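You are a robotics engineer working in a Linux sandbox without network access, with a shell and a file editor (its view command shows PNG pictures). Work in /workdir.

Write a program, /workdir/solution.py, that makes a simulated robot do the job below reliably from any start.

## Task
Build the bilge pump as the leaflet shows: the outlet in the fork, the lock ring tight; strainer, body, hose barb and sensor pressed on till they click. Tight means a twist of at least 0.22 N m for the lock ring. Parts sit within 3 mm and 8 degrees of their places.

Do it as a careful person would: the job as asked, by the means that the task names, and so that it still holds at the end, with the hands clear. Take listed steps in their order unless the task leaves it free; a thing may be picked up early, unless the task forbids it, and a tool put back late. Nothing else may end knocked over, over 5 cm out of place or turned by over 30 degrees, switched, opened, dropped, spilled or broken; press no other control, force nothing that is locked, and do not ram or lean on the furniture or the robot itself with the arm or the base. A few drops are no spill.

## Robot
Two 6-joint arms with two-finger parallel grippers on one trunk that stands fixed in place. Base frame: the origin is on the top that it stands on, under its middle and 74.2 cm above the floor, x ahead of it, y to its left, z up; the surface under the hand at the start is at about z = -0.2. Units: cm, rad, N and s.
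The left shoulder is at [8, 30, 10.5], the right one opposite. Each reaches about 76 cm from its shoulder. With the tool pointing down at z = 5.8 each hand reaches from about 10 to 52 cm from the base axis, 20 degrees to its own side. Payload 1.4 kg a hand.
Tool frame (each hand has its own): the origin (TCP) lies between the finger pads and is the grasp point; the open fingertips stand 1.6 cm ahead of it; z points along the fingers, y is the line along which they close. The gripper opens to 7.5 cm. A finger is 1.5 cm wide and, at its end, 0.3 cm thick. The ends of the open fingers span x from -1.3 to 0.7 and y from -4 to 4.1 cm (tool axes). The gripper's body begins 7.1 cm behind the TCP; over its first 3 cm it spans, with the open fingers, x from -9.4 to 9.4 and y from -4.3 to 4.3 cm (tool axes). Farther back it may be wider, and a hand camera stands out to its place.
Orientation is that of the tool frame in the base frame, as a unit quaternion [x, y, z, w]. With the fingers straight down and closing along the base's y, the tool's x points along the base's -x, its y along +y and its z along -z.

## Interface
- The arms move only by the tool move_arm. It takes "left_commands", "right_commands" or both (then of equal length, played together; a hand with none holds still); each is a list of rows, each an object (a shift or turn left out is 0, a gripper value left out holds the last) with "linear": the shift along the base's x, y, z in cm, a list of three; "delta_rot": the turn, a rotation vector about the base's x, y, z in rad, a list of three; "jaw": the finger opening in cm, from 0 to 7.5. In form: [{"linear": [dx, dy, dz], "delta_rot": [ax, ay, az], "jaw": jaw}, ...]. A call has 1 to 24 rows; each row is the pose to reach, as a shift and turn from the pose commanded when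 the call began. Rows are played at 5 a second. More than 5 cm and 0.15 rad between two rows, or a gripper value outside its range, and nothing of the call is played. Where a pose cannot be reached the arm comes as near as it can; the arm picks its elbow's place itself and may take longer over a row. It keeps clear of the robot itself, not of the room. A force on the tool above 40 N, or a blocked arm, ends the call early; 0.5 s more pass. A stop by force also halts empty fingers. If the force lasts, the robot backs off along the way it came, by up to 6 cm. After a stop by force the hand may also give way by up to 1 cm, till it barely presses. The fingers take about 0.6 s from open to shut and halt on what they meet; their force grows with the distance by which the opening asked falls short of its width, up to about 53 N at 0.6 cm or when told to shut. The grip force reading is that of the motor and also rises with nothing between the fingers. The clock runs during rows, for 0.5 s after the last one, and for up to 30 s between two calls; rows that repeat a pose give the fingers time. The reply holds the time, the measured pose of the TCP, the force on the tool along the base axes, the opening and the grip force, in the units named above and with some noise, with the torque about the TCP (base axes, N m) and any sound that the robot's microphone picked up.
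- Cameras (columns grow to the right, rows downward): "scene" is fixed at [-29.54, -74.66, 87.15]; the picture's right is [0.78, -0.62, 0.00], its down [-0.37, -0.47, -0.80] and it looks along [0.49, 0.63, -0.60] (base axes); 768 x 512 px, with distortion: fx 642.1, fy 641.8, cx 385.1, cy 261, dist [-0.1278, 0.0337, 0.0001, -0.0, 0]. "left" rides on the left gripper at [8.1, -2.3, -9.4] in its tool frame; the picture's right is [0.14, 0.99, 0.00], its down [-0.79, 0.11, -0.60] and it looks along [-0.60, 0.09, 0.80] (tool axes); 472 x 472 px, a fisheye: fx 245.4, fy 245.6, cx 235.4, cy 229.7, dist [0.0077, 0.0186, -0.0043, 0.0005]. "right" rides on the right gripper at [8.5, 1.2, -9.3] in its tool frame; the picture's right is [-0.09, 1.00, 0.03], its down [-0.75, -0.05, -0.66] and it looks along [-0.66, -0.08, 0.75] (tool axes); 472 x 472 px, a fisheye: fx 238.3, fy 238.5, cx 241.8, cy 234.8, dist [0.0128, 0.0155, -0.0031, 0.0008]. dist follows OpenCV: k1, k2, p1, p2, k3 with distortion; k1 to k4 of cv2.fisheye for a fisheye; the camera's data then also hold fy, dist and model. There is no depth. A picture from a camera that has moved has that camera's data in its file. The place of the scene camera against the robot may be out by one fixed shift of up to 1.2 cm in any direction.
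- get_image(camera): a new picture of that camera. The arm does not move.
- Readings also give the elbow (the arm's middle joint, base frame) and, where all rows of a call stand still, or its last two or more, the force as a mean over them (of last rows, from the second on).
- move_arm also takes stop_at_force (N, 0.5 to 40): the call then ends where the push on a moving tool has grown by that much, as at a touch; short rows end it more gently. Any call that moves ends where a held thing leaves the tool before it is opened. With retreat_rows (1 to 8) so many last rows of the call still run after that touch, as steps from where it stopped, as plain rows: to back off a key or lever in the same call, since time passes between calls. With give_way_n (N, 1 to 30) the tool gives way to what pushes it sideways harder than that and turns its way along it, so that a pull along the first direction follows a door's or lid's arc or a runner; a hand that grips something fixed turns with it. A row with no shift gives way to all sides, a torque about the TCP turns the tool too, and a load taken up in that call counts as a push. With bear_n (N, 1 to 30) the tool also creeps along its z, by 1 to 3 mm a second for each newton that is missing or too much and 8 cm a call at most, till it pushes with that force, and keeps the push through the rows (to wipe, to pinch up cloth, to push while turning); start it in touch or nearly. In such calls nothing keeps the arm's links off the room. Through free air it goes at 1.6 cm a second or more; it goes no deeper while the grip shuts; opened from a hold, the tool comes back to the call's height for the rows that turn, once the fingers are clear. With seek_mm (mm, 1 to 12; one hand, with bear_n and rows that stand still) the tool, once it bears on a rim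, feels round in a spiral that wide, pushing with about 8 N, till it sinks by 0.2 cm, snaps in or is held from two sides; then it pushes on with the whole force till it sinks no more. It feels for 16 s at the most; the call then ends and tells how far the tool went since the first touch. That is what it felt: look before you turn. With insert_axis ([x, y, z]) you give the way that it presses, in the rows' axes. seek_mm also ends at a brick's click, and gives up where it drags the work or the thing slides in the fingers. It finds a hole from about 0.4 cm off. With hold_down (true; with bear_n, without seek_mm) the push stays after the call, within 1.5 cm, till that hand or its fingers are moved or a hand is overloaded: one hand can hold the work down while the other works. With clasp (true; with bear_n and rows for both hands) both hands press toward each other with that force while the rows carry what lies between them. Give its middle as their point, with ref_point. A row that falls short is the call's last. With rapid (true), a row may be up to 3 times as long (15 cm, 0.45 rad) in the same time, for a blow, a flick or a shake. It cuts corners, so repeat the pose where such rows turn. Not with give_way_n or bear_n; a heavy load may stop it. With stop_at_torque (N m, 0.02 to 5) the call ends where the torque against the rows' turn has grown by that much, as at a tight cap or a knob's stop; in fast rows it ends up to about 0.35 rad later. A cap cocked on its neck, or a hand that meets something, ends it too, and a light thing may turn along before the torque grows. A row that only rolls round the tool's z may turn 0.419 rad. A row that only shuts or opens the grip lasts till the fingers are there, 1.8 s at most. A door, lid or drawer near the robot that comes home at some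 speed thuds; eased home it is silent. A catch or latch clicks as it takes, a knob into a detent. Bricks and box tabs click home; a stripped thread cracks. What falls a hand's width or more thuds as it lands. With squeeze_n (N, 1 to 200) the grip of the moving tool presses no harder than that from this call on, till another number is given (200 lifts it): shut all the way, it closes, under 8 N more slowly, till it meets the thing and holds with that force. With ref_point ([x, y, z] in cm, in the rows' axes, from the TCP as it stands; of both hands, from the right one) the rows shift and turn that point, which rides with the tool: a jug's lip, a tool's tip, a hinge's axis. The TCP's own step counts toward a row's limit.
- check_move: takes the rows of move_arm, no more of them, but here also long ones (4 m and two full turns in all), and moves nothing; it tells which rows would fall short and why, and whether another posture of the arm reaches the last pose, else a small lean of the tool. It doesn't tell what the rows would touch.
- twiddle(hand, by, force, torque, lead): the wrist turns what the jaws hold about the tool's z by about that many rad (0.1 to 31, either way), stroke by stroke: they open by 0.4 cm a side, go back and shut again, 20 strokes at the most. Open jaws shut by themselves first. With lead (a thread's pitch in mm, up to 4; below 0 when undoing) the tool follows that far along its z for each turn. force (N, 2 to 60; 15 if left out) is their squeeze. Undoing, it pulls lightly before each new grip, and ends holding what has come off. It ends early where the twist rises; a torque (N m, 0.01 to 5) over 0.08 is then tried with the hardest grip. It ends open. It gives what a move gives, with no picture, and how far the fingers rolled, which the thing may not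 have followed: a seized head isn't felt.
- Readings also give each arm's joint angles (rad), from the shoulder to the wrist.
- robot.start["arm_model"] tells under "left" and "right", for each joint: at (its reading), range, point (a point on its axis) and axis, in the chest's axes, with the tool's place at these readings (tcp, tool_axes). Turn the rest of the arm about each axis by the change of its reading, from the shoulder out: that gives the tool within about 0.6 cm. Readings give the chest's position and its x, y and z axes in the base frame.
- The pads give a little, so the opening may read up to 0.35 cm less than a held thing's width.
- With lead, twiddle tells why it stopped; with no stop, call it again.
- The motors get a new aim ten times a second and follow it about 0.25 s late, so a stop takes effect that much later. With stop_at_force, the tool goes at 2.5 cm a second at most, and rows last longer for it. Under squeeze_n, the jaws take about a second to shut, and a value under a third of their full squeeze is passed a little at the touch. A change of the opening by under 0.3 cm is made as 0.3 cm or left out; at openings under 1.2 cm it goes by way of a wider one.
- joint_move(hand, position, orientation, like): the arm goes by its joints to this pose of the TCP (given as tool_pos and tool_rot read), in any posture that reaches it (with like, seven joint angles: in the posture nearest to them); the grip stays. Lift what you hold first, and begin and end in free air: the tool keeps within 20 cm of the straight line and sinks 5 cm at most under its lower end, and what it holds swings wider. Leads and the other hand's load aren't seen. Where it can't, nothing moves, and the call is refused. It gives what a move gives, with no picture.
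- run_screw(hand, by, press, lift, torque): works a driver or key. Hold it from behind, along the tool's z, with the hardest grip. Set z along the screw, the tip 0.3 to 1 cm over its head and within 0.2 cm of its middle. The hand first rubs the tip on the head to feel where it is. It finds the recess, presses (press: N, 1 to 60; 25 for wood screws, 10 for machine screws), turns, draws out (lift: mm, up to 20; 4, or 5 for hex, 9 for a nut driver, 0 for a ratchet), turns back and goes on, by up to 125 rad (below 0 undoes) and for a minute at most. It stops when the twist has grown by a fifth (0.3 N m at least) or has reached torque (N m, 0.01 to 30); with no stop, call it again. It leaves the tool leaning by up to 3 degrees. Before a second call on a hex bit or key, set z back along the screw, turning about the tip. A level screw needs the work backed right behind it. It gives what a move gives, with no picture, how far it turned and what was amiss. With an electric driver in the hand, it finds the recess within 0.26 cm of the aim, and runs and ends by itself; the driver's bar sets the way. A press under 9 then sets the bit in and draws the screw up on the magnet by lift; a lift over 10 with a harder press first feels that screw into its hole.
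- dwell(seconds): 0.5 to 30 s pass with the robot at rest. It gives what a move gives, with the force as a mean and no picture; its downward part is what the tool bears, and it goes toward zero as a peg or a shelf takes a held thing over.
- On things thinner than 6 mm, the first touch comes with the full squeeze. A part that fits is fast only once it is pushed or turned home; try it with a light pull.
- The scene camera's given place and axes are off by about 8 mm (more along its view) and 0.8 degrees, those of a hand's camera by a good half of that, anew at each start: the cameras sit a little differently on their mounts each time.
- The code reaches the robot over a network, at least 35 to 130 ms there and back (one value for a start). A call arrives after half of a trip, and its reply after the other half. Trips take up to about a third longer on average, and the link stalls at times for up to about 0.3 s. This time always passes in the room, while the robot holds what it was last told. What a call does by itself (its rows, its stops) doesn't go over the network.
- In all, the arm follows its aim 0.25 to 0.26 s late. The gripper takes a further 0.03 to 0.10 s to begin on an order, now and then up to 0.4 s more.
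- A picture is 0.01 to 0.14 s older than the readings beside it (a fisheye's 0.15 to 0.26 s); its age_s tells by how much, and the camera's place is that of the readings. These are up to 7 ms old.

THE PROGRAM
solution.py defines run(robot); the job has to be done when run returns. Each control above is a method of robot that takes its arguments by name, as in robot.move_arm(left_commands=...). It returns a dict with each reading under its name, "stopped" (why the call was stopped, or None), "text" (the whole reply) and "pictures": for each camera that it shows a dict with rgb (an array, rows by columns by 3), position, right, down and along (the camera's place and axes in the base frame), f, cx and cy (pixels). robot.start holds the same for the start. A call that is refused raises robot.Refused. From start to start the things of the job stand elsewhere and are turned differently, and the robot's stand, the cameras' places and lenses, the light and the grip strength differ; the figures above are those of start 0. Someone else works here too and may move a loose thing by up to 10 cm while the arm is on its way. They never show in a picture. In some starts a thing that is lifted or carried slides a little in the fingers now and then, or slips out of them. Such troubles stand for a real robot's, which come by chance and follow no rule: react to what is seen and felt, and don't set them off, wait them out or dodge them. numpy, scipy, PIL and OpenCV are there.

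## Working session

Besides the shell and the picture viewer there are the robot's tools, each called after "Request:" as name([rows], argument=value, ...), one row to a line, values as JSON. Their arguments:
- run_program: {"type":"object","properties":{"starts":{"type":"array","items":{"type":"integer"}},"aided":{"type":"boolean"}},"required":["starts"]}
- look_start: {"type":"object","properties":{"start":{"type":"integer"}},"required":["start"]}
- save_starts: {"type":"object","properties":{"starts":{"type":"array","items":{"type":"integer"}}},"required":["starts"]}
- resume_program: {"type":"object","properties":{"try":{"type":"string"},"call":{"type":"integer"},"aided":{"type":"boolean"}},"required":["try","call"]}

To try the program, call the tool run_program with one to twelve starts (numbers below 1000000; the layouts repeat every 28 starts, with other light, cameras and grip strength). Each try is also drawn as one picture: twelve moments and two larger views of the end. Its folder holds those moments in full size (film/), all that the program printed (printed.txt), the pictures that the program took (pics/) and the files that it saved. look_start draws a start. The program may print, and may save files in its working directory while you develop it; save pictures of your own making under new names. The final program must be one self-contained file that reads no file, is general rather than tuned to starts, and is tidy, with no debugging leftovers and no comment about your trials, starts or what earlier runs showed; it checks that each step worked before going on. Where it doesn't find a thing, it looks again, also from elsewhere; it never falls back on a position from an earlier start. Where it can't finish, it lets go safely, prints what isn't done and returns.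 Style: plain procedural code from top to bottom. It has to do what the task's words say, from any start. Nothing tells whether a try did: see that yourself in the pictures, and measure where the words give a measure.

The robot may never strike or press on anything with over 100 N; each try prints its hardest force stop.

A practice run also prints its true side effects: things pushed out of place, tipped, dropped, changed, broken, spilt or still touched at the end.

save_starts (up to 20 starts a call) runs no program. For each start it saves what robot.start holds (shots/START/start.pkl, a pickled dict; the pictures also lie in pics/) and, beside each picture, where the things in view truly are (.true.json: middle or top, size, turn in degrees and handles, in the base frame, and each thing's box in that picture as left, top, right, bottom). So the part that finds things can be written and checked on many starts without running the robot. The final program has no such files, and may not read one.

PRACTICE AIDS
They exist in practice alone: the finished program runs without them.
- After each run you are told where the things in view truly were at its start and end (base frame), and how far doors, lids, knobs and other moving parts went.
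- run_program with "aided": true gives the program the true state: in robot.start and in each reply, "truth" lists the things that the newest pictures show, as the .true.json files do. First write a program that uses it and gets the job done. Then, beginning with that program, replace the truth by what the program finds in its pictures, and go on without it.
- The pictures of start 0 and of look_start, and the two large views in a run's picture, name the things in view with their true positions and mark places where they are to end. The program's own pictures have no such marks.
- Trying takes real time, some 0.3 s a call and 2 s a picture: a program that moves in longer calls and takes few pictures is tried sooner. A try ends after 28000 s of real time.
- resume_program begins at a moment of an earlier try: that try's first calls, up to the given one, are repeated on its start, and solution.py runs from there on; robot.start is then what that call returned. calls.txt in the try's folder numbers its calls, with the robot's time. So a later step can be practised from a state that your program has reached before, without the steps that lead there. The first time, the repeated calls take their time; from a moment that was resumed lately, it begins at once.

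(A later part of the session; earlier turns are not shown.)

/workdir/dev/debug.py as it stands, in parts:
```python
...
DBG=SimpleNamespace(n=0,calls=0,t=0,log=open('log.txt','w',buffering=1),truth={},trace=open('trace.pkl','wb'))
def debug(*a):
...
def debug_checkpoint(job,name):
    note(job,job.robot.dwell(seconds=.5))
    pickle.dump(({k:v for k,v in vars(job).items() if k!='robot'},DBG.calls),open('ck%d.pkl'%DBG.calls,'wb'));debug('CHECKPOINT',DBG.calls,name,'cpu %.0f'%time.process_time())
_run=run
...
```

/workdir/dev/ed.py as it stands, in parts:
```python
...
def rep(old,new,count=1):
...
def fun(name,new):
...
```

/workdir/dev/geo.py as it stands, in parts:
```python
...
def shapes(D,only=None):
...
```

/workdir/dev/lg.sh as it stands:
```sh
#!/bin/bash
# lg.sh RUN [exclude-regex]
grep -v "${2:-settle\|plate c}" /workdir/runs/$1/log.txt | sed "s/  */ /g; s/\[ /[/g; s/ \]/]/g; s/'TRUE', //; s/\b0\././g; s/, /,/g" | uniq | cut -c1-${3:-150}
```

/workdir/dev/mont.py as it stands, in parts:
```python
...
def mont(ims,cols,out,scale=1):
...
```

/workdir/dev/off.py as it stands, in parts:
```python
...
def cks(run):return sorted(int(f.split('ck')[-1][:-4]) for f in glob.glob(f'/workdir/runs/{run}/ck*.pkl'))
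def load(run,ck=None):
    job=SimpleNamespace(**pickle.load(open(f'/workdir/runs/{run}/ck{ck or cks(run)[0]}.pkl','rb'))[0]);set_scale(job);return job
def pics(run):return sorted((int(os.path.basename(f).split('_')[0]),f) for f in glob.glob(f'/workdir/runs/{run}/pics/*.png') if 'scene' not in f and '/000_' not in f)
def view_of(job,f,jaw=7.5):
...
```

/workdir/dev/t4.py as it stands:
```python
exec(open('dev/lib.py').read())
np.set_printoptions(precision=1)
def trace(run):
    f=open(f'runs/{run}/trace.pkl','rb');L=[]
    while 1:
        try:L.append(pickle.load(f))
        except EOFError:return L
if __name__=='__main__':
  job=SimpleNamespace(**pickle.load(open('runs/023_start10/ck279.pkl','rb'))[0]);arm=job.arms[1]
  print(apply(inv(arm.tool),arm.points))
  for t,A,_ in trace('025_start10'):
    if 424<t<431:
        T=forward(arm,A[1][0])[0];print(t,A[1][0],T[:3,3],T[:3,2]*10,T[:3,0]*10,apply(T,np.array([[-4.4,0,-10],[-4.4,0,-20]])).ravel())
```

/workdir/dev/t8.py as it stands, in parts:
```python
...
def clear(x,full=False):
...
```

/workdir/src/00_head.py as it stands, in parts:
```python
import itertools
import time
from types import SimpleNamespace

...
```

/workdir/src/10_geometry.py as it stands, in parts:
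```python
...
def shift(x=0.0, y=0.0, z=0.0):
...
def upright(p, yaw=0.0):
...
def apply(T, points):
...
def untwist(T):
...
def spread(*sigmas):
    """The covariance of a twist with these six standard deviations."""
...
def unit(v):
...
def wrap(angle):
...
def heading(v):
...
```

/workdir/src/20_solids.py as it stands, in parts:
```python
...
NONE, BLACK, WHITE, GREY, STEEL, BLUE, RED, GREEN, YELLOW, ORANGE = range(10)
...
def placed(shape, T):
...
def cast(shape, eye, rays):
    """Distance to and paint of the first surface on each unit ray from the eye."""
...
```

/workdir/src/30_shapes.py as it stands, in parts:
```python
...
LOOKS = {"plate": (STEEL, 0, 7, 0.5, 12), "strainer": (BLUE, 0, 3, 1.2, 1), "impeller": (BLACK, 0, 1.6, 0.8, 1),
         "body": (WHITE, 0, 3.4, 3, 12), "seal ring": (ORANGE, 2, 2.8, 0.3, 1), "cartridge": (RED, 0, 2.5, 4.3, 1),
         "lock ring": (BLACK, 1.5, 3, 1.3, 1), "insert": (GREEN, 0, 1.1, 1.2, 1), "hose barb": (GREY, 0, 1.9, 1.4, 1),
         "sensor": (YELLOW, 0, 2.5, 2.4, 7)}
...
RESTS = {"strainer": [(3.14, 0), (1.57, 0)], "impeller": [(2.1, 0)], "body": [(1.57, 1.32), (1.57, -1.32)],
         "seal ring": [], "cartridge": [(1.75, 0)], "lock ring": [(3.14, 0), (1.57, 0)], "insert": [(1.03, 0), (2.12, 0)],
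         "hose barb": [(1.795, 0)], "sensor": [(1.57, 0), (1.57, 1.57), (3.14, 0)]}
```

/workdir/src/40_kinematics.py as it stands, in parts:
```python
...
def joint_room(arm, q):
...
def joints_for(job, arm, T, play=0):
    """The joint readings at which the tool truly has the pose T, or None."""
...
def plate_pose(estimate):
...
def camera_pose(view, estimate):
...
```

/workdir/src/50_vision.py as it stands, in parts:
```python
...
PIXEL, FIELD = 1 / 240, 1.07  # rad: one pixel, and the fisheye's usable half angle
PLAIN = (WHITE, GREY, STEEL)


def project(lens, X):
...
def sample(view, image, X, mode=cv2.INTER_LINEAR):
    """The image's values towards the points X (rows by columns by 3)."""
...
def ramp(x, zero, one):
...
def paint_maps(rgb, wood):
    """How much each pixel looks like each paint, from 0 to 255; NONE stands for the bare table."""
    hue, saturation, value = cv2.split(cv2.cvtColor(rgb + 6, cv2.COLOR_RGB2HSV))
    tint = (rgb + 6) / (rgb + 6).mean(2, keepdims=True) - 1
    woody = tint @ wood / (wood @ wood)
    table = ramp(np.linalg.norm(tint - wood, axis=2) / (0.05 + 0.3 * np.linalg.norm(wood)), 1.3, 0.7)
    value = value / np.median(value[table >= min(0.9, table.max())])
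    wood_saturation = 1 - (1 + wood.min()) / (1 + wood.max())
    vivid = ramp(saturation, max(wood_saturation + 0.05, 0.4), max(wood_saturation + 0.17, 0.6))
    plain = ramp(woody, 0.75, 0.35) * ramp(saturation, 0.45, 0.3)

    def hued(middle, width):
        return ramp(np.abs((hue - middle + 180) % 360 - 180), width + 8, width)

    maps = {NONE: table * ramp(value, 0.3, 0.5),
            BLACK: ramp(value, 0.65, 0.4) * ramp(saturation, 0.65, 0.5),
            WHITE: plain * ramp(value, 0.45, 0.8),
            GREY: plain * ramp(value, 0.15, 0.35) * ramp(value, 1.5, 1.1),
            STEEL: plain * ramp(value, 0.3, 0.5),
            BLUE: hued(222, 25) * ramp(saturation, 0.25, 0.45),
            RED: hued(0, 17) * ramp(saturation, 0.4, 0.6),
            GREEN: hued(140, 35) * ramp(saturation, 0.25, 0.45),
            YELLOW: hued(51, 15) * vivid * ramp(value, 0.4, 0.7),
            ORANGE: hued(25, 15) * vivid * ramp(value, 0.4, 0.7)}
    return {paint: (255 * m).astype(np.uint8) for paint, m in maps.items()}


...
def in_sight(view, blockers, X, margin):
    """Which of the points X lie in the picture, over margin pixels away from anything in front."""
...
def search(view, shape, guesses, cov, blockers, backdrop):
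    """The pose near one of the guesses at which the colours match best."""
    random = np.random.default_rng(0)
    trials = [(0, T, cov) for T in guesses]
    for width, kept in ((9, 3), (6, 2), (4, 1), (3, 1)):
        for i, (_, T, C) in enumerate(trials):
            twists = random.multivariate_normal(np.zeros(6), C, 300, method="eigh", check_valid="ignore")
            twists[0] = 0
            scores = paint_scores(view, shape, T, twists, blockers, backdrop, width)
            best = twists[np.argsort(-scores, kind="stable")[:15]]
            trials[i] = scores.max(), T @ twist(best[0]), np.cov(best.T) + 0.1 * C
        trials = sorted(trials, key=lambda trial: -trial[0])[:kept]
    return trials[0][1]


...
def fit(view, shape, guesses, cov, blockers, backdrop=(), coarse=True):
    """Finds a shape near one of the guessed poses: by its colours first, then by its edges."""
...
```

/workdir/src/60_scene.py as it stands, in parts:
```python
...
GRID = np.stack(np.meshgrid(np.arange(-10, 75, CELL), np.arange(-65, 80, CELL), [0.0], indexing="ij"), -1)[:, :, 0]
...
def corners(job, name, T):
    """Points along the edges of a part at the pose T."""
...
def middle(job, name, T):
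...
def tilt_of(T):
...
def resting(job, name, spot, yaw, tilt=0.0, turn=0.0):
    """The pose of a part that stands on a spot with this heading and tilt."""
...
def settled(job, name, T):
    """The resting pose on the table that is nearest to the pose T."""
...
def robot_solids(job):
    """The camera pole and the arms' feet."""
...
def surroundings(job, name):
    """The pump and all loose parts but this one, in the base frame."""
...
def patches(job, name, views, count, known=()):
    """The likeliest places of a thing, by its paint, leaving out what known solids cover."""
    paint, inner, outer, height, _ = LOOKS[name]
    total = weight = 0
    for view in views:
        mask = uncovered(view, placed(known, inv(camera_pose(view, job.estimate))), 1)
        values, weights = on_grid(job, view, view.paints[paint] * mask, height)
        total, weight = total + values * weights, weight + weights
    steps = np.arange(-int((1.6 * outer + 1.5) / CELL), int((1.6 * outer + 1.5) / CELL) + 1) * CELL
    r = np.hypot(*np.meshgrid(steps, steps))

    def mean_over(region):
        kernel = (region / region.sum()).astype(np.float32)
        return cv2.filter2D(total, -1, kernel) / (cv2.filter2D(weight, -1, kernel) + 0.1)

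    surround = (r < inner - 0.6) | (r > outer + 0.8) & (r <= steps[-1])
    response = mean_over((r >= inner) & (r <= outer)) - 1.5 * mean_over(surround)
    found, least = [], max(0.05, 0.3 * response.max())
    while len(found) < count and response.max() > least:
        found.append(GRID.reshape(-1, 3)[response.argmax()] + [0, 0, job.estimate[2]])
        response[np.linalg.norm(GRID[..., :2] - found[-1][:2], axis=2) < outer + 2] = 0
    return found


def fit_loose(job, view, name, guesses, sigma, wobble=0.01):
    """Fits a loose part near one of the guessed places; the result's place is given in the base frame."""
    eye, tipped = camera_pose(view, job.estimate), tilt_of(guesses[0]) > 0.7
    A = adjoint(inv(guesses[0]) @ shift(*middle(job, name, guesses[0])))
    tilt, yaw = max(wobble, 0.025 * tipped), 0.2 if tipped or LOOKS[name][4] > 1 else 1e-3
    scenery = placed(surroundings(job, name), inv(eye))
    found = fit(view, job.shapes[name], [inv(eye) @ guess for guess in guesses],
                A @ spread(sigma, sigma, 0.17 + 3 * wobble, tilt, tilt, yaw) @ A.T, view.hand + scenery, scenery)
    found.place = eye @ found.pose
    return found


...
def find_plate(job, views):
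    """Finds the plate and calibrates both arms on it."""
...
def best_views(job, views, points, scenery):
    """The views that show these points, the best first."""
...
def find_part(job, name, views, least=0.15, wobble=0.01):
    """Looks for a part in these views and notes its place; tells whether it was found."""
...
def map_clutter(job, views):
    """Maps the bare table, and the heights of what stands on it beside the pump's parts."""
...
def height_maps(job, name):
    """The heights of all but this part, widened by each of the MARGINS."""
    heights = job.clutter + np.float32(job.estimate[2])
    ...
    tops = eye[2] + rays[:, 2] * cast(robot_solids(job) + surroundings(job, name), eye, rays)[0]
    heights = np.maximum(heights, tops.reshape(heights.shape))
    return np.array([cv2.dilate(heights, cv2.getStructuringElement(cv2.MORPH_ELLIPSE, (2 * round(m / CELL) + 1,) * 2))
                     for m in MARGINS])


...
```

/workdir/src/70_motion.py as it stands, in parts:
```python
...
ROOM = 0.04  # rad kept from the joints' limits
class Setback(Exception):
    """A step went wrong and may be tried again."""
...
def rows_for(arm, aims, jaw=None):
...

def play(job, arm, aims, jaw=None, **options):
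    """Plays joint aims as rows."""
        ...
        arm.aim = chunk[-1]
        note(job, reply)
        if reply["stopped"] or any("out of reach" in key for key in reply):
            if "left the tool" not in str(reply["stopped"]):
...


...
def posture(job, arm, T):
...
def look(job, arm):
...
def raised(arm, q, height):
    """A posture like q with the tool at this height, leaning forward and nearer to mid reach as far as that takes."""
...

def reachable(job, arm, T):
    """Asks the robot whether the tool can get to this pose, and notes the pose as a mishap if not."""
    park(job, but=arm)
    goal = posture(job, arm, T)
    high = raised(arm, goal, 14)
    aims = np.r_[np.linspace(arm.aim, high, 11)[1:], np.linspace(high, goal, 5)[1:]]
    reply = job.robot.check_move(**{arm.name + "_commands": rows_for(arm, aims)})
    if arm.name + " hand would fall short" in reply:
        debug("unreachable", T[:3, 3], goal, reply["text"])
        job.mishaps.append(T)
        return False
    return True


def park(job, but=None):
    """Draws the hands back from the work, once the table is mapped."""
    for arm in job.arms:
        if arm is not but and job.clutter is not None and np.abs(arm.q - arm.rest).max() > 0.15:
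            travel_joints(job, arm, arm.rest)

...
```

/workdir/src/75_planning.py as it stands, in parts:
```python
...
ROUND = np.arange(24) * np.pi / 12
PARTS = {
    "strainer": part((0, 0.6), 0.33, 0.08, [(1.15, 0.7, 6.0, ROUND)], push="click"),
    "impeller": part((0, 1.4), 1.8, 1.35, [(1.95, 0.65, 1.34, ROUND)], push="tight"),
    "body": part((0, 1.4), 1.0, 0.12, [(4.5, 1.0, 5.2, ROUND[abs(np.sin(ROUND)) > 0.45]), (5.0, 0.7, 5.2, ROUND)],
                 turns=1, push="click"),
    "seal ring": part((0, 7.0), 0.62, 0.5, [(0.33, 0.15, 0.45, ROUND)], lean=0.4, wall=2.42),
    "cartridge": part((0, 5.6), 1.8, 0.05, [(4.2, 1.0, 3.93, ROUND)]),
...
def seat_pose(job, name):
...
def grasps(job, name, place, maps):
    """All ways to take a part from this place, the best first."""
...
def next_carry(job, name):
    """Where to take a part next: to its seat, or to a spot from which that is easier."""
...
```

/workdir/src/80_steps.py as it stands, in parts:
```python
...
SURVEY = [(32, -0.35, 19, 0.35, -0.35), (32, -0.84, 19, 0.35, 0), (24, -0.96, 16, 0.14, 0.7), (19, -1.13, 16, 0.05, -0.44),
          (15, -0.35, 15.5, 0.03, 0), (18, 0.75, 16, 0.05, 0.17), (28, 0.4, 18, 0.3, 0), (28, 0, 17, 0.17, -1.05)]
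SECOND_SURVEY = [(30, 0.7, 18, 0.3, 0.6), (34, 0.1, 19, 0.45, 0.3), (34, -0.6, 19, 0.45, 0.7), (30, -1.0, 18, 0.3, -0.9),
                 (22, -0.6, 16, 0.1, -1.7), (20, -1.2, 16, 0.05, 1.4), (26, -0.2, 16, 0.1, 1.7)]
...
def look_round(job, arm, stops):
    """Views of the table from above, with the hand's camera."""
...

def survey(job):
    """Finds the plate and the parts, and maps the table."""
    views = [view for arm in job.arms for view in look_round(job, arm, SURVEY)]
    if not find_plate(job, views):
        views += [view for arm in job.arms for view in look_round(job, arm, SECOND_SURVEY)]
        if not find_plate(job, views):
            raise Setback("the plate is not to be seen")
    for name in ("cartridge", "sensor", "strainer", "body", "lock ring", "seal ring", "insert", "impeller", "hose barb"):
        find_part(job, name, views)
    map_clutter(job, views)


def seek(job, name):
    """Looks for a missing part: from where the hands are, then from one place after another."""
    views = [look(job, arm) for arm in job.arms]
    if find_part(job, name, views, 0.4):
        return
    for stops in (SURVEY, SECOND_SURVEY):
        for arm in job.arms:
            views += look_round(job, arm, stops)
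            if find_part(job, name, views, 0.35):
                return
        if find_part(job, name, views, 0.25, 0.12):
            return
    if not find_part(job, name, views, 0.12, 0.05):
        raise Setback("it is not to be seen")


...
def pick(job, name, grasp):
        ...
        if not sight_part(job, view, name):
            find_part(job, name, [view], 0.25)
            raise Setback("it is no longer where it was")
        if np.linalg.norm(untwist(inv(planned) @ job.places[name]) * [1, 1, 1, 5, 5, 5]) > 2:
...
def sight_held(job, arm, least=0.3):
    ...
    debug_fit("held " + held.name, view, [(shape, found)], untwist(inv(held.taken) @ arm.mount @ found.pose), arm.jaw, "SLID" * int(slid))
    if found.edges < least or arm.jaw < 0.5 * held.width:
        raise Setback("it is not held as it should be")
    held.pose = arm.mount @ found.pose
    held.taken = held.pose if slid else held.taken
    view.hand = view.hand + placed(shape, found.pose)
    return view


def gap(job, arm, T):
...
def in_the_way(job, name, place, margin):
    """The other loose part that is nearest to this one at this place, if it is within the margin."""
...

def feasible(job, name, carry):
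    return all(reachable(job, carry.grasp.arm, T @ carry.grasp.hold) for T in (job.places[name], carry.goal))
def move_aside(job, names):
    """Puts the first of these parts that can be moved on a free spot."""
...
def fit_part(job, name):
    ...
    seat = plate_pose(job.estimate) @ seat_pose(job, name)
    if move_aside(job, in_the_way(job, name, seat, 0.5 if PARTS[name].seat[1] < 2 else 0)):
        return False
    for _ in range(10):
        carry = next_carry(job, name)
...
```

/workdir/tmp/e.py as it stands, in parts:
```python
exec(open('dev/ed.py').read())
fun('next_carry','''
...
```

```bash
cd /workdir && cat > dev/b1.py <<'E'
exec(open('dev/off.py').read())
def truth0(s):return {TN[n]:t for n,t in pickle.load(open(f'shots/{s}/th.pkl','rb')).items() if n in TN} if os.path.exists(f'shots/{s}/th.pkl') else None
for run in sys.argv[1:]:
    run=os.path.basename(run);job=load(run);n0=cks(run)[0]
    views=[view_of(job,f) for n,f in pics(run) if n<n0];job.places={};t0=time.process_time()
    tr={TN[n]:t for n,t in [x for x in trace(run) if x[0]<=job.reply['time_s']][-1][2].items() if n in TN};out=[];S={}
    for name in ("cartridge", "sensor", "strainer", "body", "lock ring", "seal ring", "insert", "impeller", "hose barb"):
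        DBG.clear();find_part(job,name,views);S[name]=sorted([round(float(d[4]),2) for d in DBG if d[0]=='find'])[::-1][:3]
    E={n:((corners(job,n,T).max(0)+corners(job,n,T).min(0))/2 if n!='body' else apply(T,np.array([2.1,0,3])*job.scale))-tr[n][0] for n,T in job.places.items() if n in tr};m=np.median(list(E.values()),0)
    for name in S:
        if name not in job.places:out.append((name,'MISSING',S[name]));continue
        if name not in E:continue
        T=job.places[name];e=np.linalg.norm(E[name]-m);yaw=np.radians(tr[name][1])
        dy={'body':wrap(heading(T[:,0])-yaw),'sensor':wrap(2*(heading(T[:,0])-yaw))/2}.get(name,0)
        if e>1.3 or abs(dy)>.12 or abs(tilt_of(T)-np.radians(tr[name][2]))>.2 or S[name][0]<.3:out.append((name,round(e,1),round(dy,2),round(tilt_of(T),1),S[name]))
    print(run,'%.1fs'%(time.process_time()-t0),out,flush=True)
E
export OMP_NUM_THREADS=1; (python3 dev/b1.py runs/026_* runs/028_start1* > tmp/o1 2>&1 &  python3 dev/b1.py runs/028_start2* runs/030_* > tmp/o2 2>&1; wait); cat tmp/o1 tmp/o2
```

```text
026_start12 4.2s []
026_start13 5.1s []
026_start14 5.1s []
026_start15 4.4s []
026_start16 4.0s []
026_start17 4.1s []
026_start19 4.4s []
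026_start21 4.0s []
028_start12 4.2s []
028_start14 5.1s []
028_start16 4.0s []
028_start18 4.4s []
028_start20 4.3s []
028_start22 4.1s []
028_start23 4.2s []
028_start24 4.3s []
030_start0 5.2s []
030_start1 4.3s []
030_start12 4.2s []
030_start4 3.9s []
030_start5 5.1s [('lock ring', 'MISSING', [0.11, 0.05, 0.04])]
030_start6 4.3s []
030_start7 4.4s []
030_start8 4.5s []
```

```bash
cd /workdir && cat > dev/b2.py <<'E'
exec(open('dev/off.py').read())
def pic_at(run,t):
    T={int(l.split()[0]):float(l.split()[1]) for l in open(f'runs/{run}/calls.txt') if l[0].isdigit()}
    return min(pics(run),key=lambda p:abs(T[p[0]]-t-.4))[1]
def show(job,v,P,paint,r=70):
    x,y=project(v.lens,apply(inv(camera_pose(v,job.estimate)),np.array(P,float)))
    c=lambda im:cv2.resize(cv2.getRectSubPix(im,(2*r,2*r),(float(x),float(y)))[::-1,::-1],(280,280),interpolation=cv2.INTER_CUBIC)
    return np.vstack([c(v.lens['rgb'][...,::-1].copy()),c(cv2.cvtColor(v.paints[paint],cv2.COLOR_GRAY2BGR))])
E
cat > tmp/a.py <<'E'
exec(open('dev/b2.py').read())
ims=[]
run='030_start5';job=load(run);views=[view_of(job,f) for n,f in pics(run) if n<35];spot=np.array([6.8,9,0])
for v in best_views(job,views,spot+3*np.array([(1, 0, 0.7), (-1, 0, 0.7), (0, 1, 0.7), (0, -1, 0.7), (0, 0, 1)]),surroundings(job,None))[:2]:ims.append(show(job,v,spot,BLACK,50))
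run='030_start1';job=load(run,224);ims.append(show(job,view_of(job,pic_at(run,278)),[21.6,2.2,0],BLACK))
run='030_start4';job=load(run,370)
for t in (481,496):ims.append(show(job,view_of(job,pic_at(run,t)),middle(job,'hose barb',job.places['hose barb']),GREY))
mont(ims,5,'tmp/m.png')
E
OMP_NUM_THREADS=1 python3 tmp/a.py
```

```text
Traceback (most recent call last):
  File "/workdir/tmp/a.py", line 5, in <module>
    run='030_start1';job=load(run,224);ims.append(show(job,view_of(job,pic_at(run,278)),[21.6,2.2,0],BLACK))
                                                                       ~~~~~~^^^^^^^^^
  File "<string>", line 4, in pic_at
  File "<string>", line 4, in <lambda>
KeyError: 558
```

View /workdir/tmp/m.png

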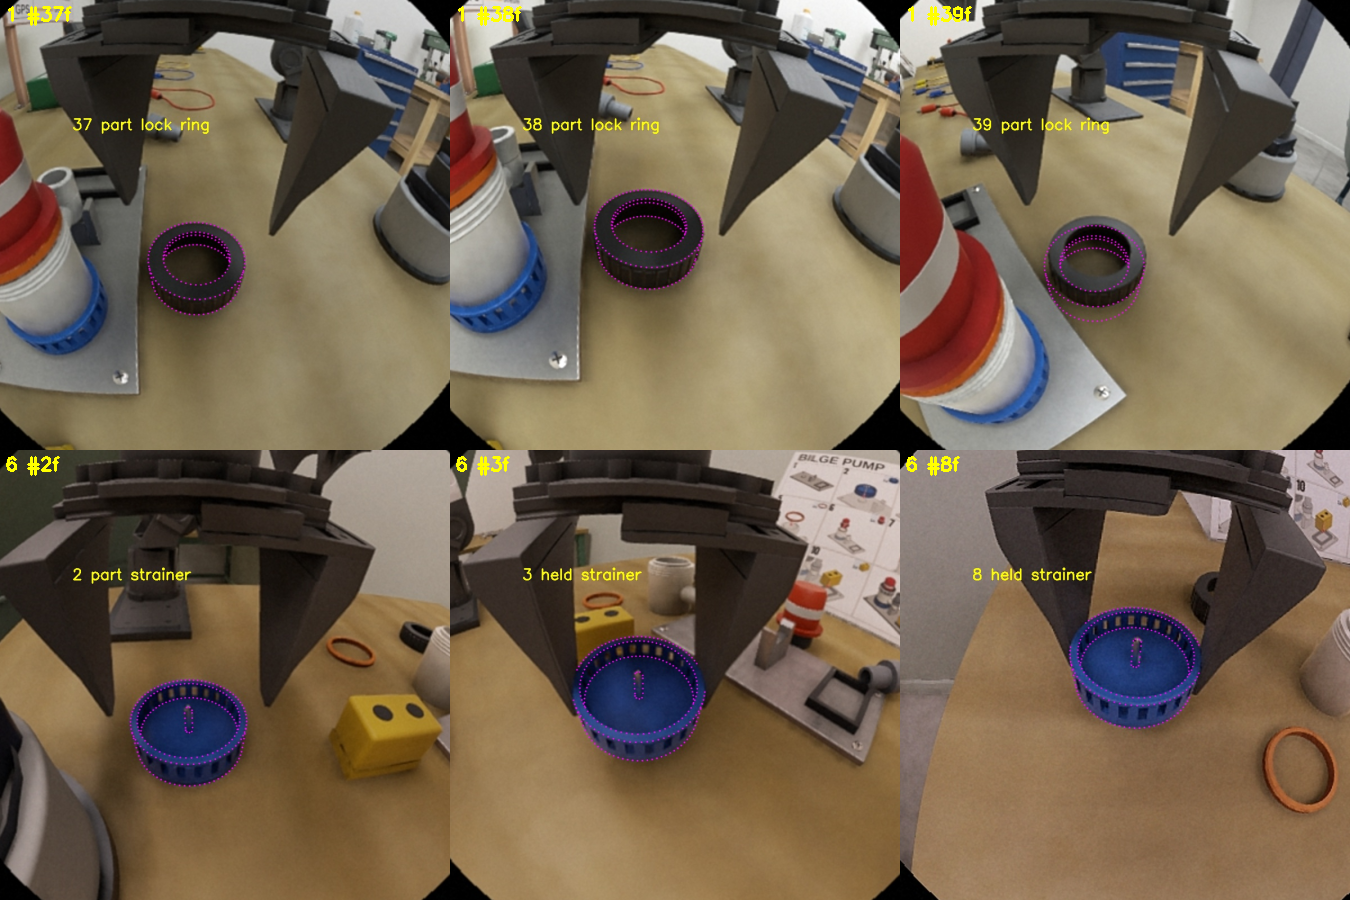

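```bash
cd /workdir && python3 - <<'E'
s=open('dev/off.py').read()
s=s.replace("def pics(run):return sorted(","def pics(run):return list(zip([int(l.split()[0]) for l in open(f'/workdir/runs/{run}/calls.txt') if 'get_image' in l],[f for n,f in pics_(run)]))\ndef pics_(run):return sorted(")
open('dev/off.py','w').write(s)
E
OMP_NUM_THREADS=1 python3 tmp/a.py && OMP_NUM_THREADS=1 python3 dev/b1.py 030_start6
```

```text
030_start6 4.7s []
```

View /workdir/tmp/m.png

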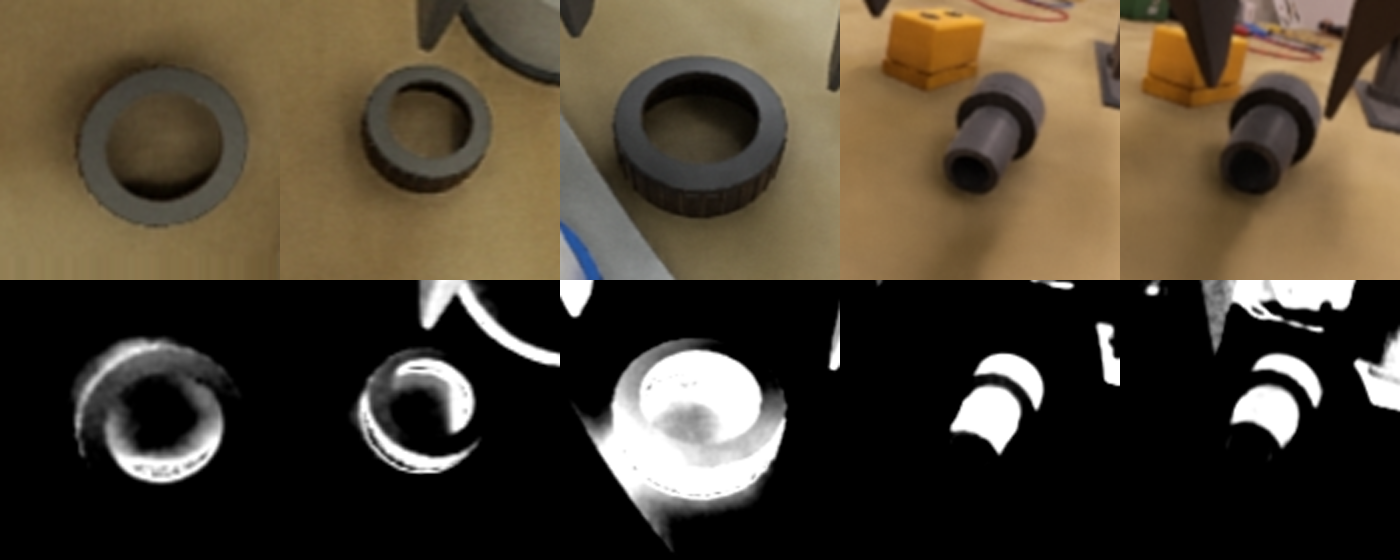

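```bash
cd /workdir && cat > dev/b3.py <<'E'
# collect test cases (run, ck, picture, name, good place) for loose parts: survey views and close-ups
exec(open('dev/b2.py').read())
import re
C=[];PX=[]
for run in sys.argv[2:]:
    run=os.path.basename(run);job=load(run);items=[]
    F=[f for n,f in pics(run) if n<cks(run)[0]];views=[view_of(job,f) for f in F]
    for name in ('lock ring','impeller','hose barb','body'):
        if name not in job.places:job.places[name]=upright([7.2,9,job.estimate[2]])
        for v in best_views(job,views,corners(job,name,job.places[name])[::20],surroundings(job,name))[:3]:items.append((cks(run)[0],F[[id(w) for w in views].index(id(v))],name,7.5))
    ck=None;last=None
    for l in open(f'runs/{run}/log.txt'):
        if 'CHECKPOINT' in l:ck=int(l.split()[2]);k=0
        m=re.match(r'(\d+) #\d+ part (lock ring|impeller|hose barb) c',l)
        if m and m[1]!=last and int(m[1])<700:last=m[1];items.append((ck,pic_at(run,int(m[1])),m[2],7.5 if k==0 or m[2]=='lock ring' else 3.2));k+=1
    for ck,f,name,jaw in items:
        job=load(run,ck);v=view_of(job,f,jaw)
        if name not in job.places:continue
        rs=np.random.default_rng(0);best=None
        for i in range(6):
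            g=settled(job,name,best.place if best and best.score>.2 else job.places[name]);fo=fit_loose(job,v,name,[shift(*rs.normal(0,.3,2))@g],[.5,.2,.1][i%3])
            if not best or fo.edges*(fo.colour>.1)>best.edges*(best.colour>.1):best=fo
            if best.edges>.76:break
        if best.edges<.66 or best.colour<.1:continue
        C.append((run,ck,f,name,jaw,best.place))
        eye=camera_pose(v,job.estimate);X=apply(inv(eye),middle(job,name,best.place)+rs.uniform(-1,1,(1500,3))*(LOOKS[name][2]+1));sc=placed(surroundings(job,name)+robot_solids(job),inv(eye));own=placed(job.shapes[name],best.pose)
        X=X[in_sight(v,v.hand+sc,X*3,4)];ins=np.array([cast(own,np.zeros(3),unit(unit(X)+np.array(d)*1.3*PIXEL))[1]!=NONE for d in ((1,0,0),(-1,0,0),(0,1,0),(0,-1,0))]).mean(0);near=~in_sight(v,own,X*3,5)
        rgb=cv2.GaussianBlur(v.lens['rgb'].astype(np.float32)*v.arm.gains.astype(np.float32),None,.7)+6;wood=v.arm.wood;tint=rgb/rgb.mean(2,keepdims=True)-1
        table=ramp(np.linalg.norm(tint-wood,axis=2)/(0.05+0.3*np.linalg.norm(wood)),1.3,0.7);val=rgb.max(2)/np.median(rgb.max(2)[table>=.9])
        S=sample(v,np.dstack([val,tint@wood/(wood@wood)]).astype(np.float32),X[None])[0]
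        PX+=[(name,S[ins==1]),('table' if name!='body' else 'tb',S[(ins==0)&near])]
pickle.dump((C,PX),open(sys.argv[1],'wb'));print(len(C))
E
export OMP_NUM_THREADS=1; (python3 dev/b3.py dev/c1.pkl runs/026_start1[3579] runs/026_start21 runs/028_start1* > tmp/o1 2>&1 &  python3 dev/b3.py dev/c2.pkl runs/028_start2* runs/030_start? > tmp/o2 2>&1; wait); cat tmp/o1 tmp/o2
cat > tmp/a.py <<'E'
import pickle,numpy as np
PX=sum((pickle.load(open(f'dev/c{i}.pkl','rb'))[1] for i in (1,2)),[])
vb=[0,.15,.22,.3,.38,.46,.55,.7,.85,1,1.25,3];wb=[-9,0,.2,.35,.5,.6,.7,.8,.9,1,1.2,9]
H={n:np.histogram2d(*np.vstack([s for m,s in PX if m==n]).T,[vb,wb])[0] for n in ('table','lock ring','impeller','hose barb')}
print('woody>',wb[:-1])
for i in range(11):print('%.2f'%vb[i],' | '.join(' '.join('%2d'%min(99,x) if x>=.5 else ' .' for x in 1000*h[i]/h.sum()) for h in H.values()))
E
python3 tmp/a.py
```

```text
159
204
woody> [-9, 0, 0.2, 0.35, 0.5, 0.6, 0.7, 0.8, 0.9, 1, 1.2]
0.00  .  .  .  .  .  .  .  .  .  .  . |  .  .  .  1  2  5  9 10 10 20 50 |  5 36 40 31 15 14 11  9  6  9 11 |  2  4  2  1  0  0  .  .  .  .  0
0.15  .  .  .  .  .  .  .  .  .  .  0 |  .  .  1  5  7 11 12 13 12 21 53 |  6 95 67 48 30 27 20 16 12 20 19 | 21  7  3  3  2  1  1  1  0  1  0
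0.22  .  .  .  .  .  .  .  .  .  0  2 |  . 30 42 35 18 14 12 12 11 18 45 |  4 68 47 32 18 16 14 12  9 11 11 | 29 12  7  5  2  1  1  0  0  0  0
0.30  .  .  .  .  .  .  .  .  .  2  8 |  . 81 98 48 16 11  8  6  4  7 19 |  4 39 24 15  9  8  7  5  4  5  3 | 22 18  8  5  2  1  1  0  0  .  .
0.38  .  .  .  .  .  .  .  .  0  6 18 |  1 58 39 20  9  6  5  2  1  1  3 |  1 16  8  4  3  2  2  1  1  1  . | 31 37 14  6  2  1  0  .  .  .  .
0.46  .  .  .  .  .  .  .  0  3 18 31 |  3 19  6  2  1  2  2  1  .  .  . |  1  2  3  1  0  0  0  0  .  0  . | 52 76 20  8  3  1  1  0  .  .  .
0.55  .  .  .  .  .  .  0  3  9 55 60 |  .  7  1  .  .  .  .  .  .  .  . |  1  4  3  1  .  .  .  .  .  .  . | 99 99 26  6  1  1  0  .  .  .  .
0.70  .  .  .  .  .  0  2  7 23 99 99 |  .  1  .  .  .  .  .  .  .  .  . |  .  .  .  .  .  .  .  .  .  .  . | 99 37  5  0  .  .  .  .  .  .  .
0.85  .  .  0  0  .  1  5 16 51 99 99 |  .  .  .  .  .  .  .  .  .  .  . |  .  .  .  .  .  .  .  .  .  .  . | 68  5  0  .  .  .  .  .  .  .  .
1.00  .  1  0  .  .  0  5 10 20 39  6 |  .  .  .  .  .  .  .  .  .  .  . |  .  .  .  .  .  .  .  .  .  .  . | 11  0  .  .  .  .  .  .  .  .  .
1.25  .  .  .  .  .  .  .  .  .  .  . |  .  .  .  .  .  .  .  .  .  .  . |  .  .  .  .  .  .  .  .  .  .  . |  .  .  .  .  .  .  .  .  .  .  .
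```

```bash
cd /workdir && cat > dev/b4.py <<'E'
exec(open('dev/b2.py').read())
if len(sys.argv)>1:exec(open(sys.argv[1]).read())
C=sum((pickle.load(open(f'dev/c{i}.pkl','rb'))[0] for i in (1,2)),[]);R={};bad=[];t0=time.process_time()
for n,(run,ck,f,name,jaw,T) in enumerate(C):
    job=load(run,ck);v=view_of(job,f,jaw);rs=np.random.default_rng(n)
    for i in range(2):
        m=middle(job,name,T);g=upright(m+np.r_[rs.normal(0,.4,2),0],rs.normal(0,.12))@shift(*-m)@settled(job,name,T)
        fo=fit_loose(job,v,name,[g@upright((0,0,0),k*np.pi/6) for k in range(12 if name=='body' else 1)],.5)
        ok=np.linalg.norm(corners(job,name,fo.place).mean(0)-corners(job,name,T).mean(0))<.3 and fo.edges>.55 or fo.edges>.72
        R.setdefault(name,[]).append((ok,fo.colour));bad+=[n]*(not ok)
print({k:(len(v),int(len(v)-np.sum(v,0)[0]),np.quantile(np.array(v)[:,1],[.03,.5]).round(2).tolist()) for k,v in R.items()},bad,round(time.process_time()-t0))
E
export OMP_NUM_THREADS=1; python3 dev/b4.py > tmp/o1 2>&1 & sleep 3; python3 - <<'E'
exec(open('dev/ed.py').read())
rep('''            BLACK: ramp(value, 0.65, 0.4) * ramp(saturation, 0.65, 0.5),
''','''            BLACK: np.maximum(dark, ramp(woody, 0.9, 0.65) * ramp(value, 1, 0.45) * ramp(saturation, 0.5, 0.35)),
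''')
rep('''            GREY: plain * ramp(value, 0.15, 0.35) * ramp(value, 1.5, 1.1),
''','''            GREY: np.maximum(0.8 * dark ** 2, plain * ramp(value, 1.5, 1.1)),
''')
rep('''    plain = ramp(woody, 0.75, 0.35) * ramp(saturation, 0.45, 0.3)
''','''    plain = ramp(woody, 0.75, 0.35) * ramp(saturation, 0.45, 0.3)
    dark = ramp(value, 0.42, 0.24) * ramp(saturation, 0.75, 0.55)
''')
E
python3 dev/b4.py; wait; cat tmp/o1
```

```text
{'lock ring': (174, 0, [0.66, 0.81]), 'impeller': (200, 1, [0.72, 0.87]), 'hose barb': (248, 1, [0.64, 0.87]), 'body': (104, 1, [0.53, 0.71])} [113, 168, 316] 47
{'lock ring': (174, 4, [0.42, 0.7]), 'impeller': (200, 1, [0.74, 0.94]), 'hose barb': (248, 6, [0.41, 0.84]), 'body': (104, 1, [0.53, 0.71])} [113, 148, 148, 168, 222, 270, 270, 293, 294, 294, 316, 360] 47
```

```bash
cd /workdir && dev/lg.sh 030_start0 'plate c' 120 | grep 'find imp' | awk '$1<230' | sort -t']' -k2.1 | awk '{print $8,$0}' | sort -rn | head -6 | cut -d' ' -f2-; dev/lg.sh 030_start5 'plate c\|find ' 190 | awk '/CHECKPOINT.*lock/{f=1} f' | head -14;  grep -h "centre\|seated seal" runs/030_*/log.txt | sed "s/  */ /g; s/\[ /[/g; s/'TRUE', //" | cut -c1-130
```

```text
149 find impeller [42. -40.6 -.3] 2.1 .208 [(.38,.43,49),(.56,.5,31)]
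200 find impeller [-.4 -27.8 -.3] 2.1 .186 [(.47,.46,22)]
225 find impeller [-10. 51.8 -.3] 2.1 .159 [(.54,.34,26)]
200 find impeller [-10. 51.8 -.3] 2.1 .159 [(.54,.34,26)]
225 find impeller [-8.8 24.2 -.3] 2.1 .146 [(.56,.3,35)]
119 find impeller [41.2 -26.6 -.3] 2.1 .139 [(.48,.33,37),(.44,.37,31)]
275 CHECKPOINT 225 lock ring cpu 29
376 SETBACK lock ring it is not to be seen
383 CHECKPOINT 293 lock ring cpu 40
481 unreachable [-11.698 23.582 4.473] [1.938 .716 1.291 .395 1.862 .332] right hand would fall short: row 9,10,11,12,13,14 (row 9: the arm would meet the other arm; short by 10.6 cm and .15
481 unreachable [-11.684 23.73 4.482] [2.368 .206 2.12 1.189 1.245 .604] left hand would fall short: row 9,10,11,12,13,14 (row 9: the arm would meet the robot's body; short by 4.9 cm and .19
481 unreachable [-11.315 23.664 4.374] [2.185 .139 2.28 1.042 .936 .142] left hand would fall short: row 9,10,11,12,13,14 (row 9: the arm would meet the robot's body; short by 3.5 cm and .15
481 unreachable [-11.344 23.518 4.366] [1.803 .588 1.637 -.011 1.49 .625] right hand would fall short: row 9 (row 9: the arm would meet the other arm; short by 3.3 cm and .052 rad; no clear 
481 unreachable [-11.869 23.997 4.473] [2.556 .152 2.078 1.225 1.502 .928] left hand would fall short: row 8,9 (row 8: the arm would meet the robot's body; short by 1.4 cm and .052 rad; anot
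481 unreachable [-11.886 23.593 4.444] [2.005 .815 1.127 .532 2.062 .206] right hand would fall short: row 8,9,10,11,12,13,14 (row 8: the arm would meet the other arm; short by 2.6 cm and .0
481 unreachable [-11.451 23.957 4.475] [2.339 -.119 2.342 .951 1.202 .562] left hand would fall short: row 9,10,11,12,13,14 (row 9: the arm would meet the robot's body; short by 5.1 cm and .
481 unreachable [-11.465 23.786 4.506] [1.831 .795 1.101 .603 1.545 .451] right hand would fall short: row 9,10,11,12,13,14 (row 9: the arm would meet the other arm; short by 8.9 cm and .14 
481 unreachable [-11.705 23.51 4.405] [2.315 .393 2.038 1.298 1.163 .48] left hand would fall short: row 9,10,11,12,13,14 (row 9: the arm would meet the robot's body; short by 4.2 cm and .17
481 unreachable [-12.056 23.586 4.361] [2.066 .916 .997 .61 2.26 .069] right hand would fall short: row 8,9,10,11,12,13,14 (row 8: the arm would meet the other arm; short by 6.4 cm and .105 
481 ===== lock ring right 7.719 [-11.521 25.35 3.498] (array([19.2 ,-4.063]),.1500000000000003)
212 centre -2.094 5.22 ([30.8, 6.0, 6.9], [6.6, 7.2], 115.0, 0)
224 centre 2.618 5.22 ([30.8, 5.9, 6.9], [6.6, 7.2], 115.0, 0)
227 #28 seated seal ring c0.86 e0.83 n172 [0.031 0.083 0.001 0.009 -0.017 -0. ] ([30.8, 5.9, 6.9], [6.6, 7.2], 115.0, 0)
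227 #29 seated seal ring c0.87 e0.83 n172 [0.03 0.073 0.008 0.006 -0.019 0. ] ([30.8, 5.9, 6.9], [6.6, 7.2], 115.0, 0)
202 centre -2.094 4.95 ([35.5, -4.2, 6.8], [6.5, 7.1], 10.0, 0)
215 centre 2.618 4.92 ([35.5, -4.2, 6.8], [6.5, 7.1], 10.0, 0)
219 #28 seated seal ring c0.86 e0.83 n172 [0.031 0.004 0.022 0.015 -0.021 -0. ] ([35.5, -4.2, 6.8], [6.5, 7.1], 10.0, 0)
219 #29 seated seal ring c0.87 e0.83 n172 [0.036 0.009 0.005 0.019 -0.024 -0. ] ([35.5, -4.2, 6.8], [6.5, 7.1], 10.0, 0)
230 centre 2.094 4.82 ([32.6, 14.5, 6.5], [6.1, 6.9], -23.0, 2)
242 centre -2.356 4.68 ([32.6, 14.5, 6.4], [6.2, 6.7], -23.0, 0)
245 #28 seated seal ring c0.93 e0.92 n165 [-0.042 0.049 -0.01 0.019 0.027 -0. ] ([32.6, 14.5, 6.4], [6.2, 6.7], -23.0, 0)
245 #29 seated seal ring c0.93 e0.91 n165 [-0.048 0.054 -0.011 0.019 0.026 -0. ] ([32.6, 14.5, 6.4], [6.2, 6.7], -23.0, 0)
312 centre 1.833 5.11 ([30.4, 0.1, 6.5], [6.2, 6.8], 177.0, 0)
325 centre -2.88 5.11 ([30.5, 0.0, 6.5], [6.2, 6.8], 177.0, 0)
328 #38 seated seal ring c0.86 e0.90 n168 [-0.003 0.086 0.031 0.011 0.009 -0. ] ([30.5, 0.0, 6.5], [6.2, 6.8], 177.0, 0)
328 #39 seated seal ring c0.86 e0.89 n168 [-0.002 0.084 0.013 0.014 0.007 -0. ] ([30.5, 0.0, 6.5], [6.2, 6.8], 177.0, 0)
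212 centre -2.094 5.28 ([32.4, 8.1, 6.9], [6.6, 7.2], -172.0, 0)
228 centre 2.618 5.28 ([32.4, 8.2, 6.9], [6.6, 7.2], -171.0, 0)
231 #28 seated seal ring c0.91 e0.86 n172 [0.022 0.072 -0.035 0.025 -0.012 -0. ] ([32.4, 8.2, 6.9], [6.6, 7.2], -171.0, 0)
231 #29 seated seal ring c0.90 e0.86 n172 [0.016 0.061 -0.015 0.024 -0.012 -0. ] ([32.4, 8.2, 6.9], [6.6, 7.2], -171.0, 0)
241 centre 2.356 4.85 ([36.4, 10.5, 6.8], [6.2, 7.4], -28.0, 5)
253 centre -2.618 4.88 ([36.3, 10.5, 6.6], [6.3, 6.9], -28.0, 0)
256 #28 seated seal ring c0.95 e0.93 n163 [-0.032 0.06 -0.016 0.015 0.006 0. ] ([36.3, 10.5, 6.6], [6.3, 6.9], -28.0, 0)
256 #29 seated seal ring c0.95 e0.94 n161 [-0.032 0.071 -0.033 0.017 0.008 0. ] ([36.3, 10.5, 6.6], [6.3, 6.9], -28.0, 0)
```

```bash
cd /workdir
python3 - <<'E'
exec(open('dev/ed.py').read())
rep('import itertools\n','import itertools\nimport re\n')
rep('''    random = np.random.default_rng(0)
''','')
rep('twists = random.multi','twists = RANDOM.multi')
rep('''PLAIN = (WHITE, GREY, STEEL)
''','''PLAIN = (WHITE, GREY, STEEL)
RANDOM = np.random.default_rng(0)
''')
rep('''    found = fit(view, job.shapes[name], [inv(eye) @ guess for guess in guesses],
                A @ spread(sigma, sigma, 0.17 + 3 * wobble, tilt, tilt, yaw) @ A.T, view.hand + scenery, scenery)
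    found.place''','''    cov, fits = A @ spread(sigma, sigma, 0.17 + 3 * wobble, tilt, tilt, yaw) @ A.T, []
    for some in (guesses, guesses[::2], guesses[1::2] or guesses):
        fits.append(fit(view, job.shapes[name], [inv(eye) @ guess for guess in some], cov, view.hand + scenery, scenery))
        if fits[-1].edges > 0.68 or fits[-1].colour < 0.25:
            break
    found = max(fits, key=lambda trial: trial.score * trial.edges)
    found.place''')
fun('find_part','''
def find_part(job, name, views, least=0.25, wobble=0.01):
    """Looks for a part in these views, on the table and on its seat, and notes its place; tells whether it was found."""
    scenery, sightings = surroundings(job, name), [(least, None)]

    def try_out(guesses, sigma, wobble, odds):
        around = middle(job, name, guesses[0]) + LOOKS[name][2] * np.vstack([np.eye(3), -np.eye(3)[:2]]) * [1, 1, 0.5]
        fits = [fit_loose(job, view, name, guesses, sigma, wobble) for view in best_views(job, views, around, scenery)[:2]]
        scores = [found.score * min(1, found.seen / 0.7) for found in fits]
        debug("find", name, guesses[0][:3, 3].round(1), tilt_of(guesses[0]), odds * np.quantile(scores or [0], 0.7), [(round(f.colour, 2), round(f.edges, 2), f.count) for f in fits])
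        if fits:
            sightings.append((odds * np.quantile(scores, 0.7), max(fits, key=lambda found: found.score * found.edges * found.seen).place))
        return max(score for score, _ in sightings)

    best, seat = least, plate_pose(job.estimate) @ seat_pose(job, name)
    for height in (0, PARTS[name].catch, PARTS[name].entry) if name in job.handled else ():
        best = try_out([shift(z=height) @ seat], 0.3, 0.1, 0.9)
    for rank, spot in enumerate(patches(job, name, views, 5, robot_solids(job) + scenery[LOOKS[name][0] not in PLAIN:])):
        for tilt, turn in [(0, 0)] + RESTS[name] if rank < 2 or best < 0.45 else ():
            odds = 1 if not tilt or name == "hose barb" else 0.5 if name not in job.handled or tilt > 3 else 0.85
            count = 12 if 0 < tilt < 3 else LOOKS[name][4]
            if 0.8 * odds > best:
                best = try_out([resting(job, name, spot, 2 * np.pi * i / count, tilt, turn) for i in range(count)], 0.8, wobble, odds)
    job.places[name] = max(sightings, key=lambda sighting: sighting[0])[1]
    if job.places[name] is None:
        del job.places[name]
    return name in job.places
''')
rep('''    response = mean_over((r >= inner) & (r <= outer)) - 1.5 * mean_over(surround)
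''','''    response = (mean_over((r >= inner) & (r <= outer)) - 1.5 * mean_over(surround)) * (GRID[..., 0] > -5)
''')
fun('survey','''
def survey(job):
    """Finds the plate and the parts, and maps the table."""
    views, found = [], False
    for stops in (SURVEY, SECOND_SURVEY):
        views += [view for arm in job.arms for view in look_round(job, arm, stops)]
        found = found or find_plate(job, views)
        names = ("cartridge", "sensor", "strainer", "body", "lock ring", "seal ring", "insert", "hose barb", "impeller")
        if found and all([name in job.places or find_part(job, name, views, 0.3) for name in names]):
            break
    if not found:
        raise Setback("the plate is not to be seen")
    map_clutter(job, views)
''')
fun('seek','''
def seek(job, name):
    """Looks for a missing part: from where the hands are, then from one place after another."""
    views = [look(job, arm) for arm in job.arms]
    if find_part(job, name, views, 0.4):
        return
    for stops, least in ((SURVEY, 0.32), (SECOND_SURVEY, 0.25)):
        for arm in job.arms:
            views += look_round(job, arm, stops)
            if find_part(job, name, views, least + 0.05):
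                return
        if find_part(job, name, views, least, 0.12):
            return
    raise Setback("it is not to be seen")
''')
rep('''            find_part(job, name, [view], 0.25)
''','''            find_part(job, name, [view], 0.3)
''')
rep('''    heights = np.maximum(heights, tops.reshape(heights.shape))
''','''    tops[tops > job.estimate[2]] = np.maximum(tops[tops > job.estimate[2]], job.estimate[2] + 0.9)
    heights = np.maximum(heights, tops.reshape(heights.shape))
''')
rep('''def play(job, arm, aims, jaw=None, **options):''','''def last_short_row(reply):
    """The number of the last row that a reply names as falling short, or 0."""
    text = "".join(str(reply[key]) for key in reply if "fall short" in key or "out of reach" in key)
    return max(map(int, re.findall(r"\\d+", text.split("(")[0])), default=0)


def play(job, arm, aims, jaw=None, **options):''')
rep('''        if reply["stopped"] or any("out of reach" in key for key in reply):''','''        if reply["stopped"] or last_short_row(reply) == len(chunk):''')
fun('reachable','''
def reachable(job, arm, T):
    """Asks the robot whether the tool can come down to this pose, and notes the pose as a mishap if not."""
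    park(job, but=arm)
    descent = [joints_for(job, arm, shift(z=height) @ T) for height in (4.5, 2.2, 0, -0.3)]
    descent = [q for q in descent if joint_room(arm, q) > ROOM] + [posture(job, arm, T)]
    aims = np.r_[np.linspace(arm.aim, raised(arm, descent[0], 14), 13)[1:], descent]
    reply = job.robot.check_move(**{arm.name + "_commands": rows_for(arm, aims, None if arm.held else 7.5)})
    if last_short_row(reply) > 12:
        debug("unreachable", T[:3, 3], descent[-1], reply["text"])
        job.mishaps.append(T)
    return last_short_row(reply) <= 12
''')
rep('''        if arm is not but and job.clutter is not None and np.abs(arm.q - arm.rest).max() > 0.15:''','''        if arm is not but and job.clutter is not None and (arm.adrift or np.abs(arm.q - arm.rest).max() > 0.15):''')
rep('''    if found.edges < least or arm.jaw < 0.5 * held.width:
        raise Setback("it is not held as it should be")
    held.pose = arm.mount @ found.pose
    held.taken = held.pose if slid else held.taken
''','''    if found.edges < least or arm.jaw < 0.5 * held.width:
        raise Setback("it is not held as it should be")
    held.pose = arm.mount @ found.pose
    if slid:
        slide, held.taken = untwist(shift(*-held.pinch) @ held.pose @ inv(held.taken) @ shift(*held.pinch)), held.pose
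        if least and np.linalg.norm(slide * [1, 1, 1, 2, 2, 0]) > 0.55:
            raise Setback("it has slid in the fingers")
''')
rep('''[(0.33, 0.15, 0.45, ROUND)], lean=0.4, wall''','''[(0.33, 0.15, 0.45, ROUND)], wall''')
rep('''def feasible(job, name, carry):''','''def hemmed_in(job):
    """The parts that are much easier to take now than once the pump has grown beside them."""
    names = []
    for i, name in enumerate(PARTS):
        if name in set(job.places) - job.handled and np.linalg.norm(job.places[name][:2, 3] - job.estimate[:2]) < 15:
            grown = SimpleNamespace(**dict(vars(job), built={other: seat_pose(job, other) for other in list(PARTS)[:i]}, places={}))
            now, later = (min([grasp.cost for grasp in grasps(job, name, job.places[name], height_maps(state, name))] + [20])
                          for state in (job, grown))
            names += [name] * int(later > now + 3)
    return names


def feasible(job, name, carry):''')
rep('''    if move_aside(job, in_the_way(job, name, seat, 0.5 if PARTS[name].seat[1] < 2 else 0)):
        return False
''','''    if PARTS[name].seat[1] < 2 and move_aside(job, in_the_way(job, name, seat, 0.8)):
        return False
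    if name == "body" and move_aside(job, hemmed_in(job)):
        return False
''')
E
cat > tmp/a.py <<'E'
exec(open('dev/off.py').read())
for run in sorted(glob.glob('runs/0[23][680]_start*/ck35.pkl')):
    job=load(run.split('/')[1])
    if hasattr(job,'mishaps') and hasattr(job,'handled'):
        h=hemmed_in(job)
        if h:print(run,h)
job=load('030_start12',149);c=next_carry(job,'seal ring');print(c.grasp.arm.name,c.cost,c.grasp.cost,tilt_of(c.grasp.hold),c.rest is None)
E
export OMP_NUM_THREADS=1; (python3 tmp/a.py; python3 dev/b4.py; python3 dev/b1.py runs/026_*) > tmp/o1 2>&1 &  python3 dev/b1.py runs/028_* runs/030_* | grep -v '\[\]$'; wait; grep -v 's \[\]$' tmp/o1
```

```text
runs/030_start8/ck35.pkl ['hose barb']
left 6.628045550556042 5.869624492820033 2.9616698201726477 True
{'lock ring': (174, 0, [0.66, 0.81]), 'impeller': (200, 1, [0.72, 0.87]), 'hose barb': (248, 1, [0.64, 0.87]), 'body': (104, 0, [0.53, 0.72])} [113, 316] 51
```

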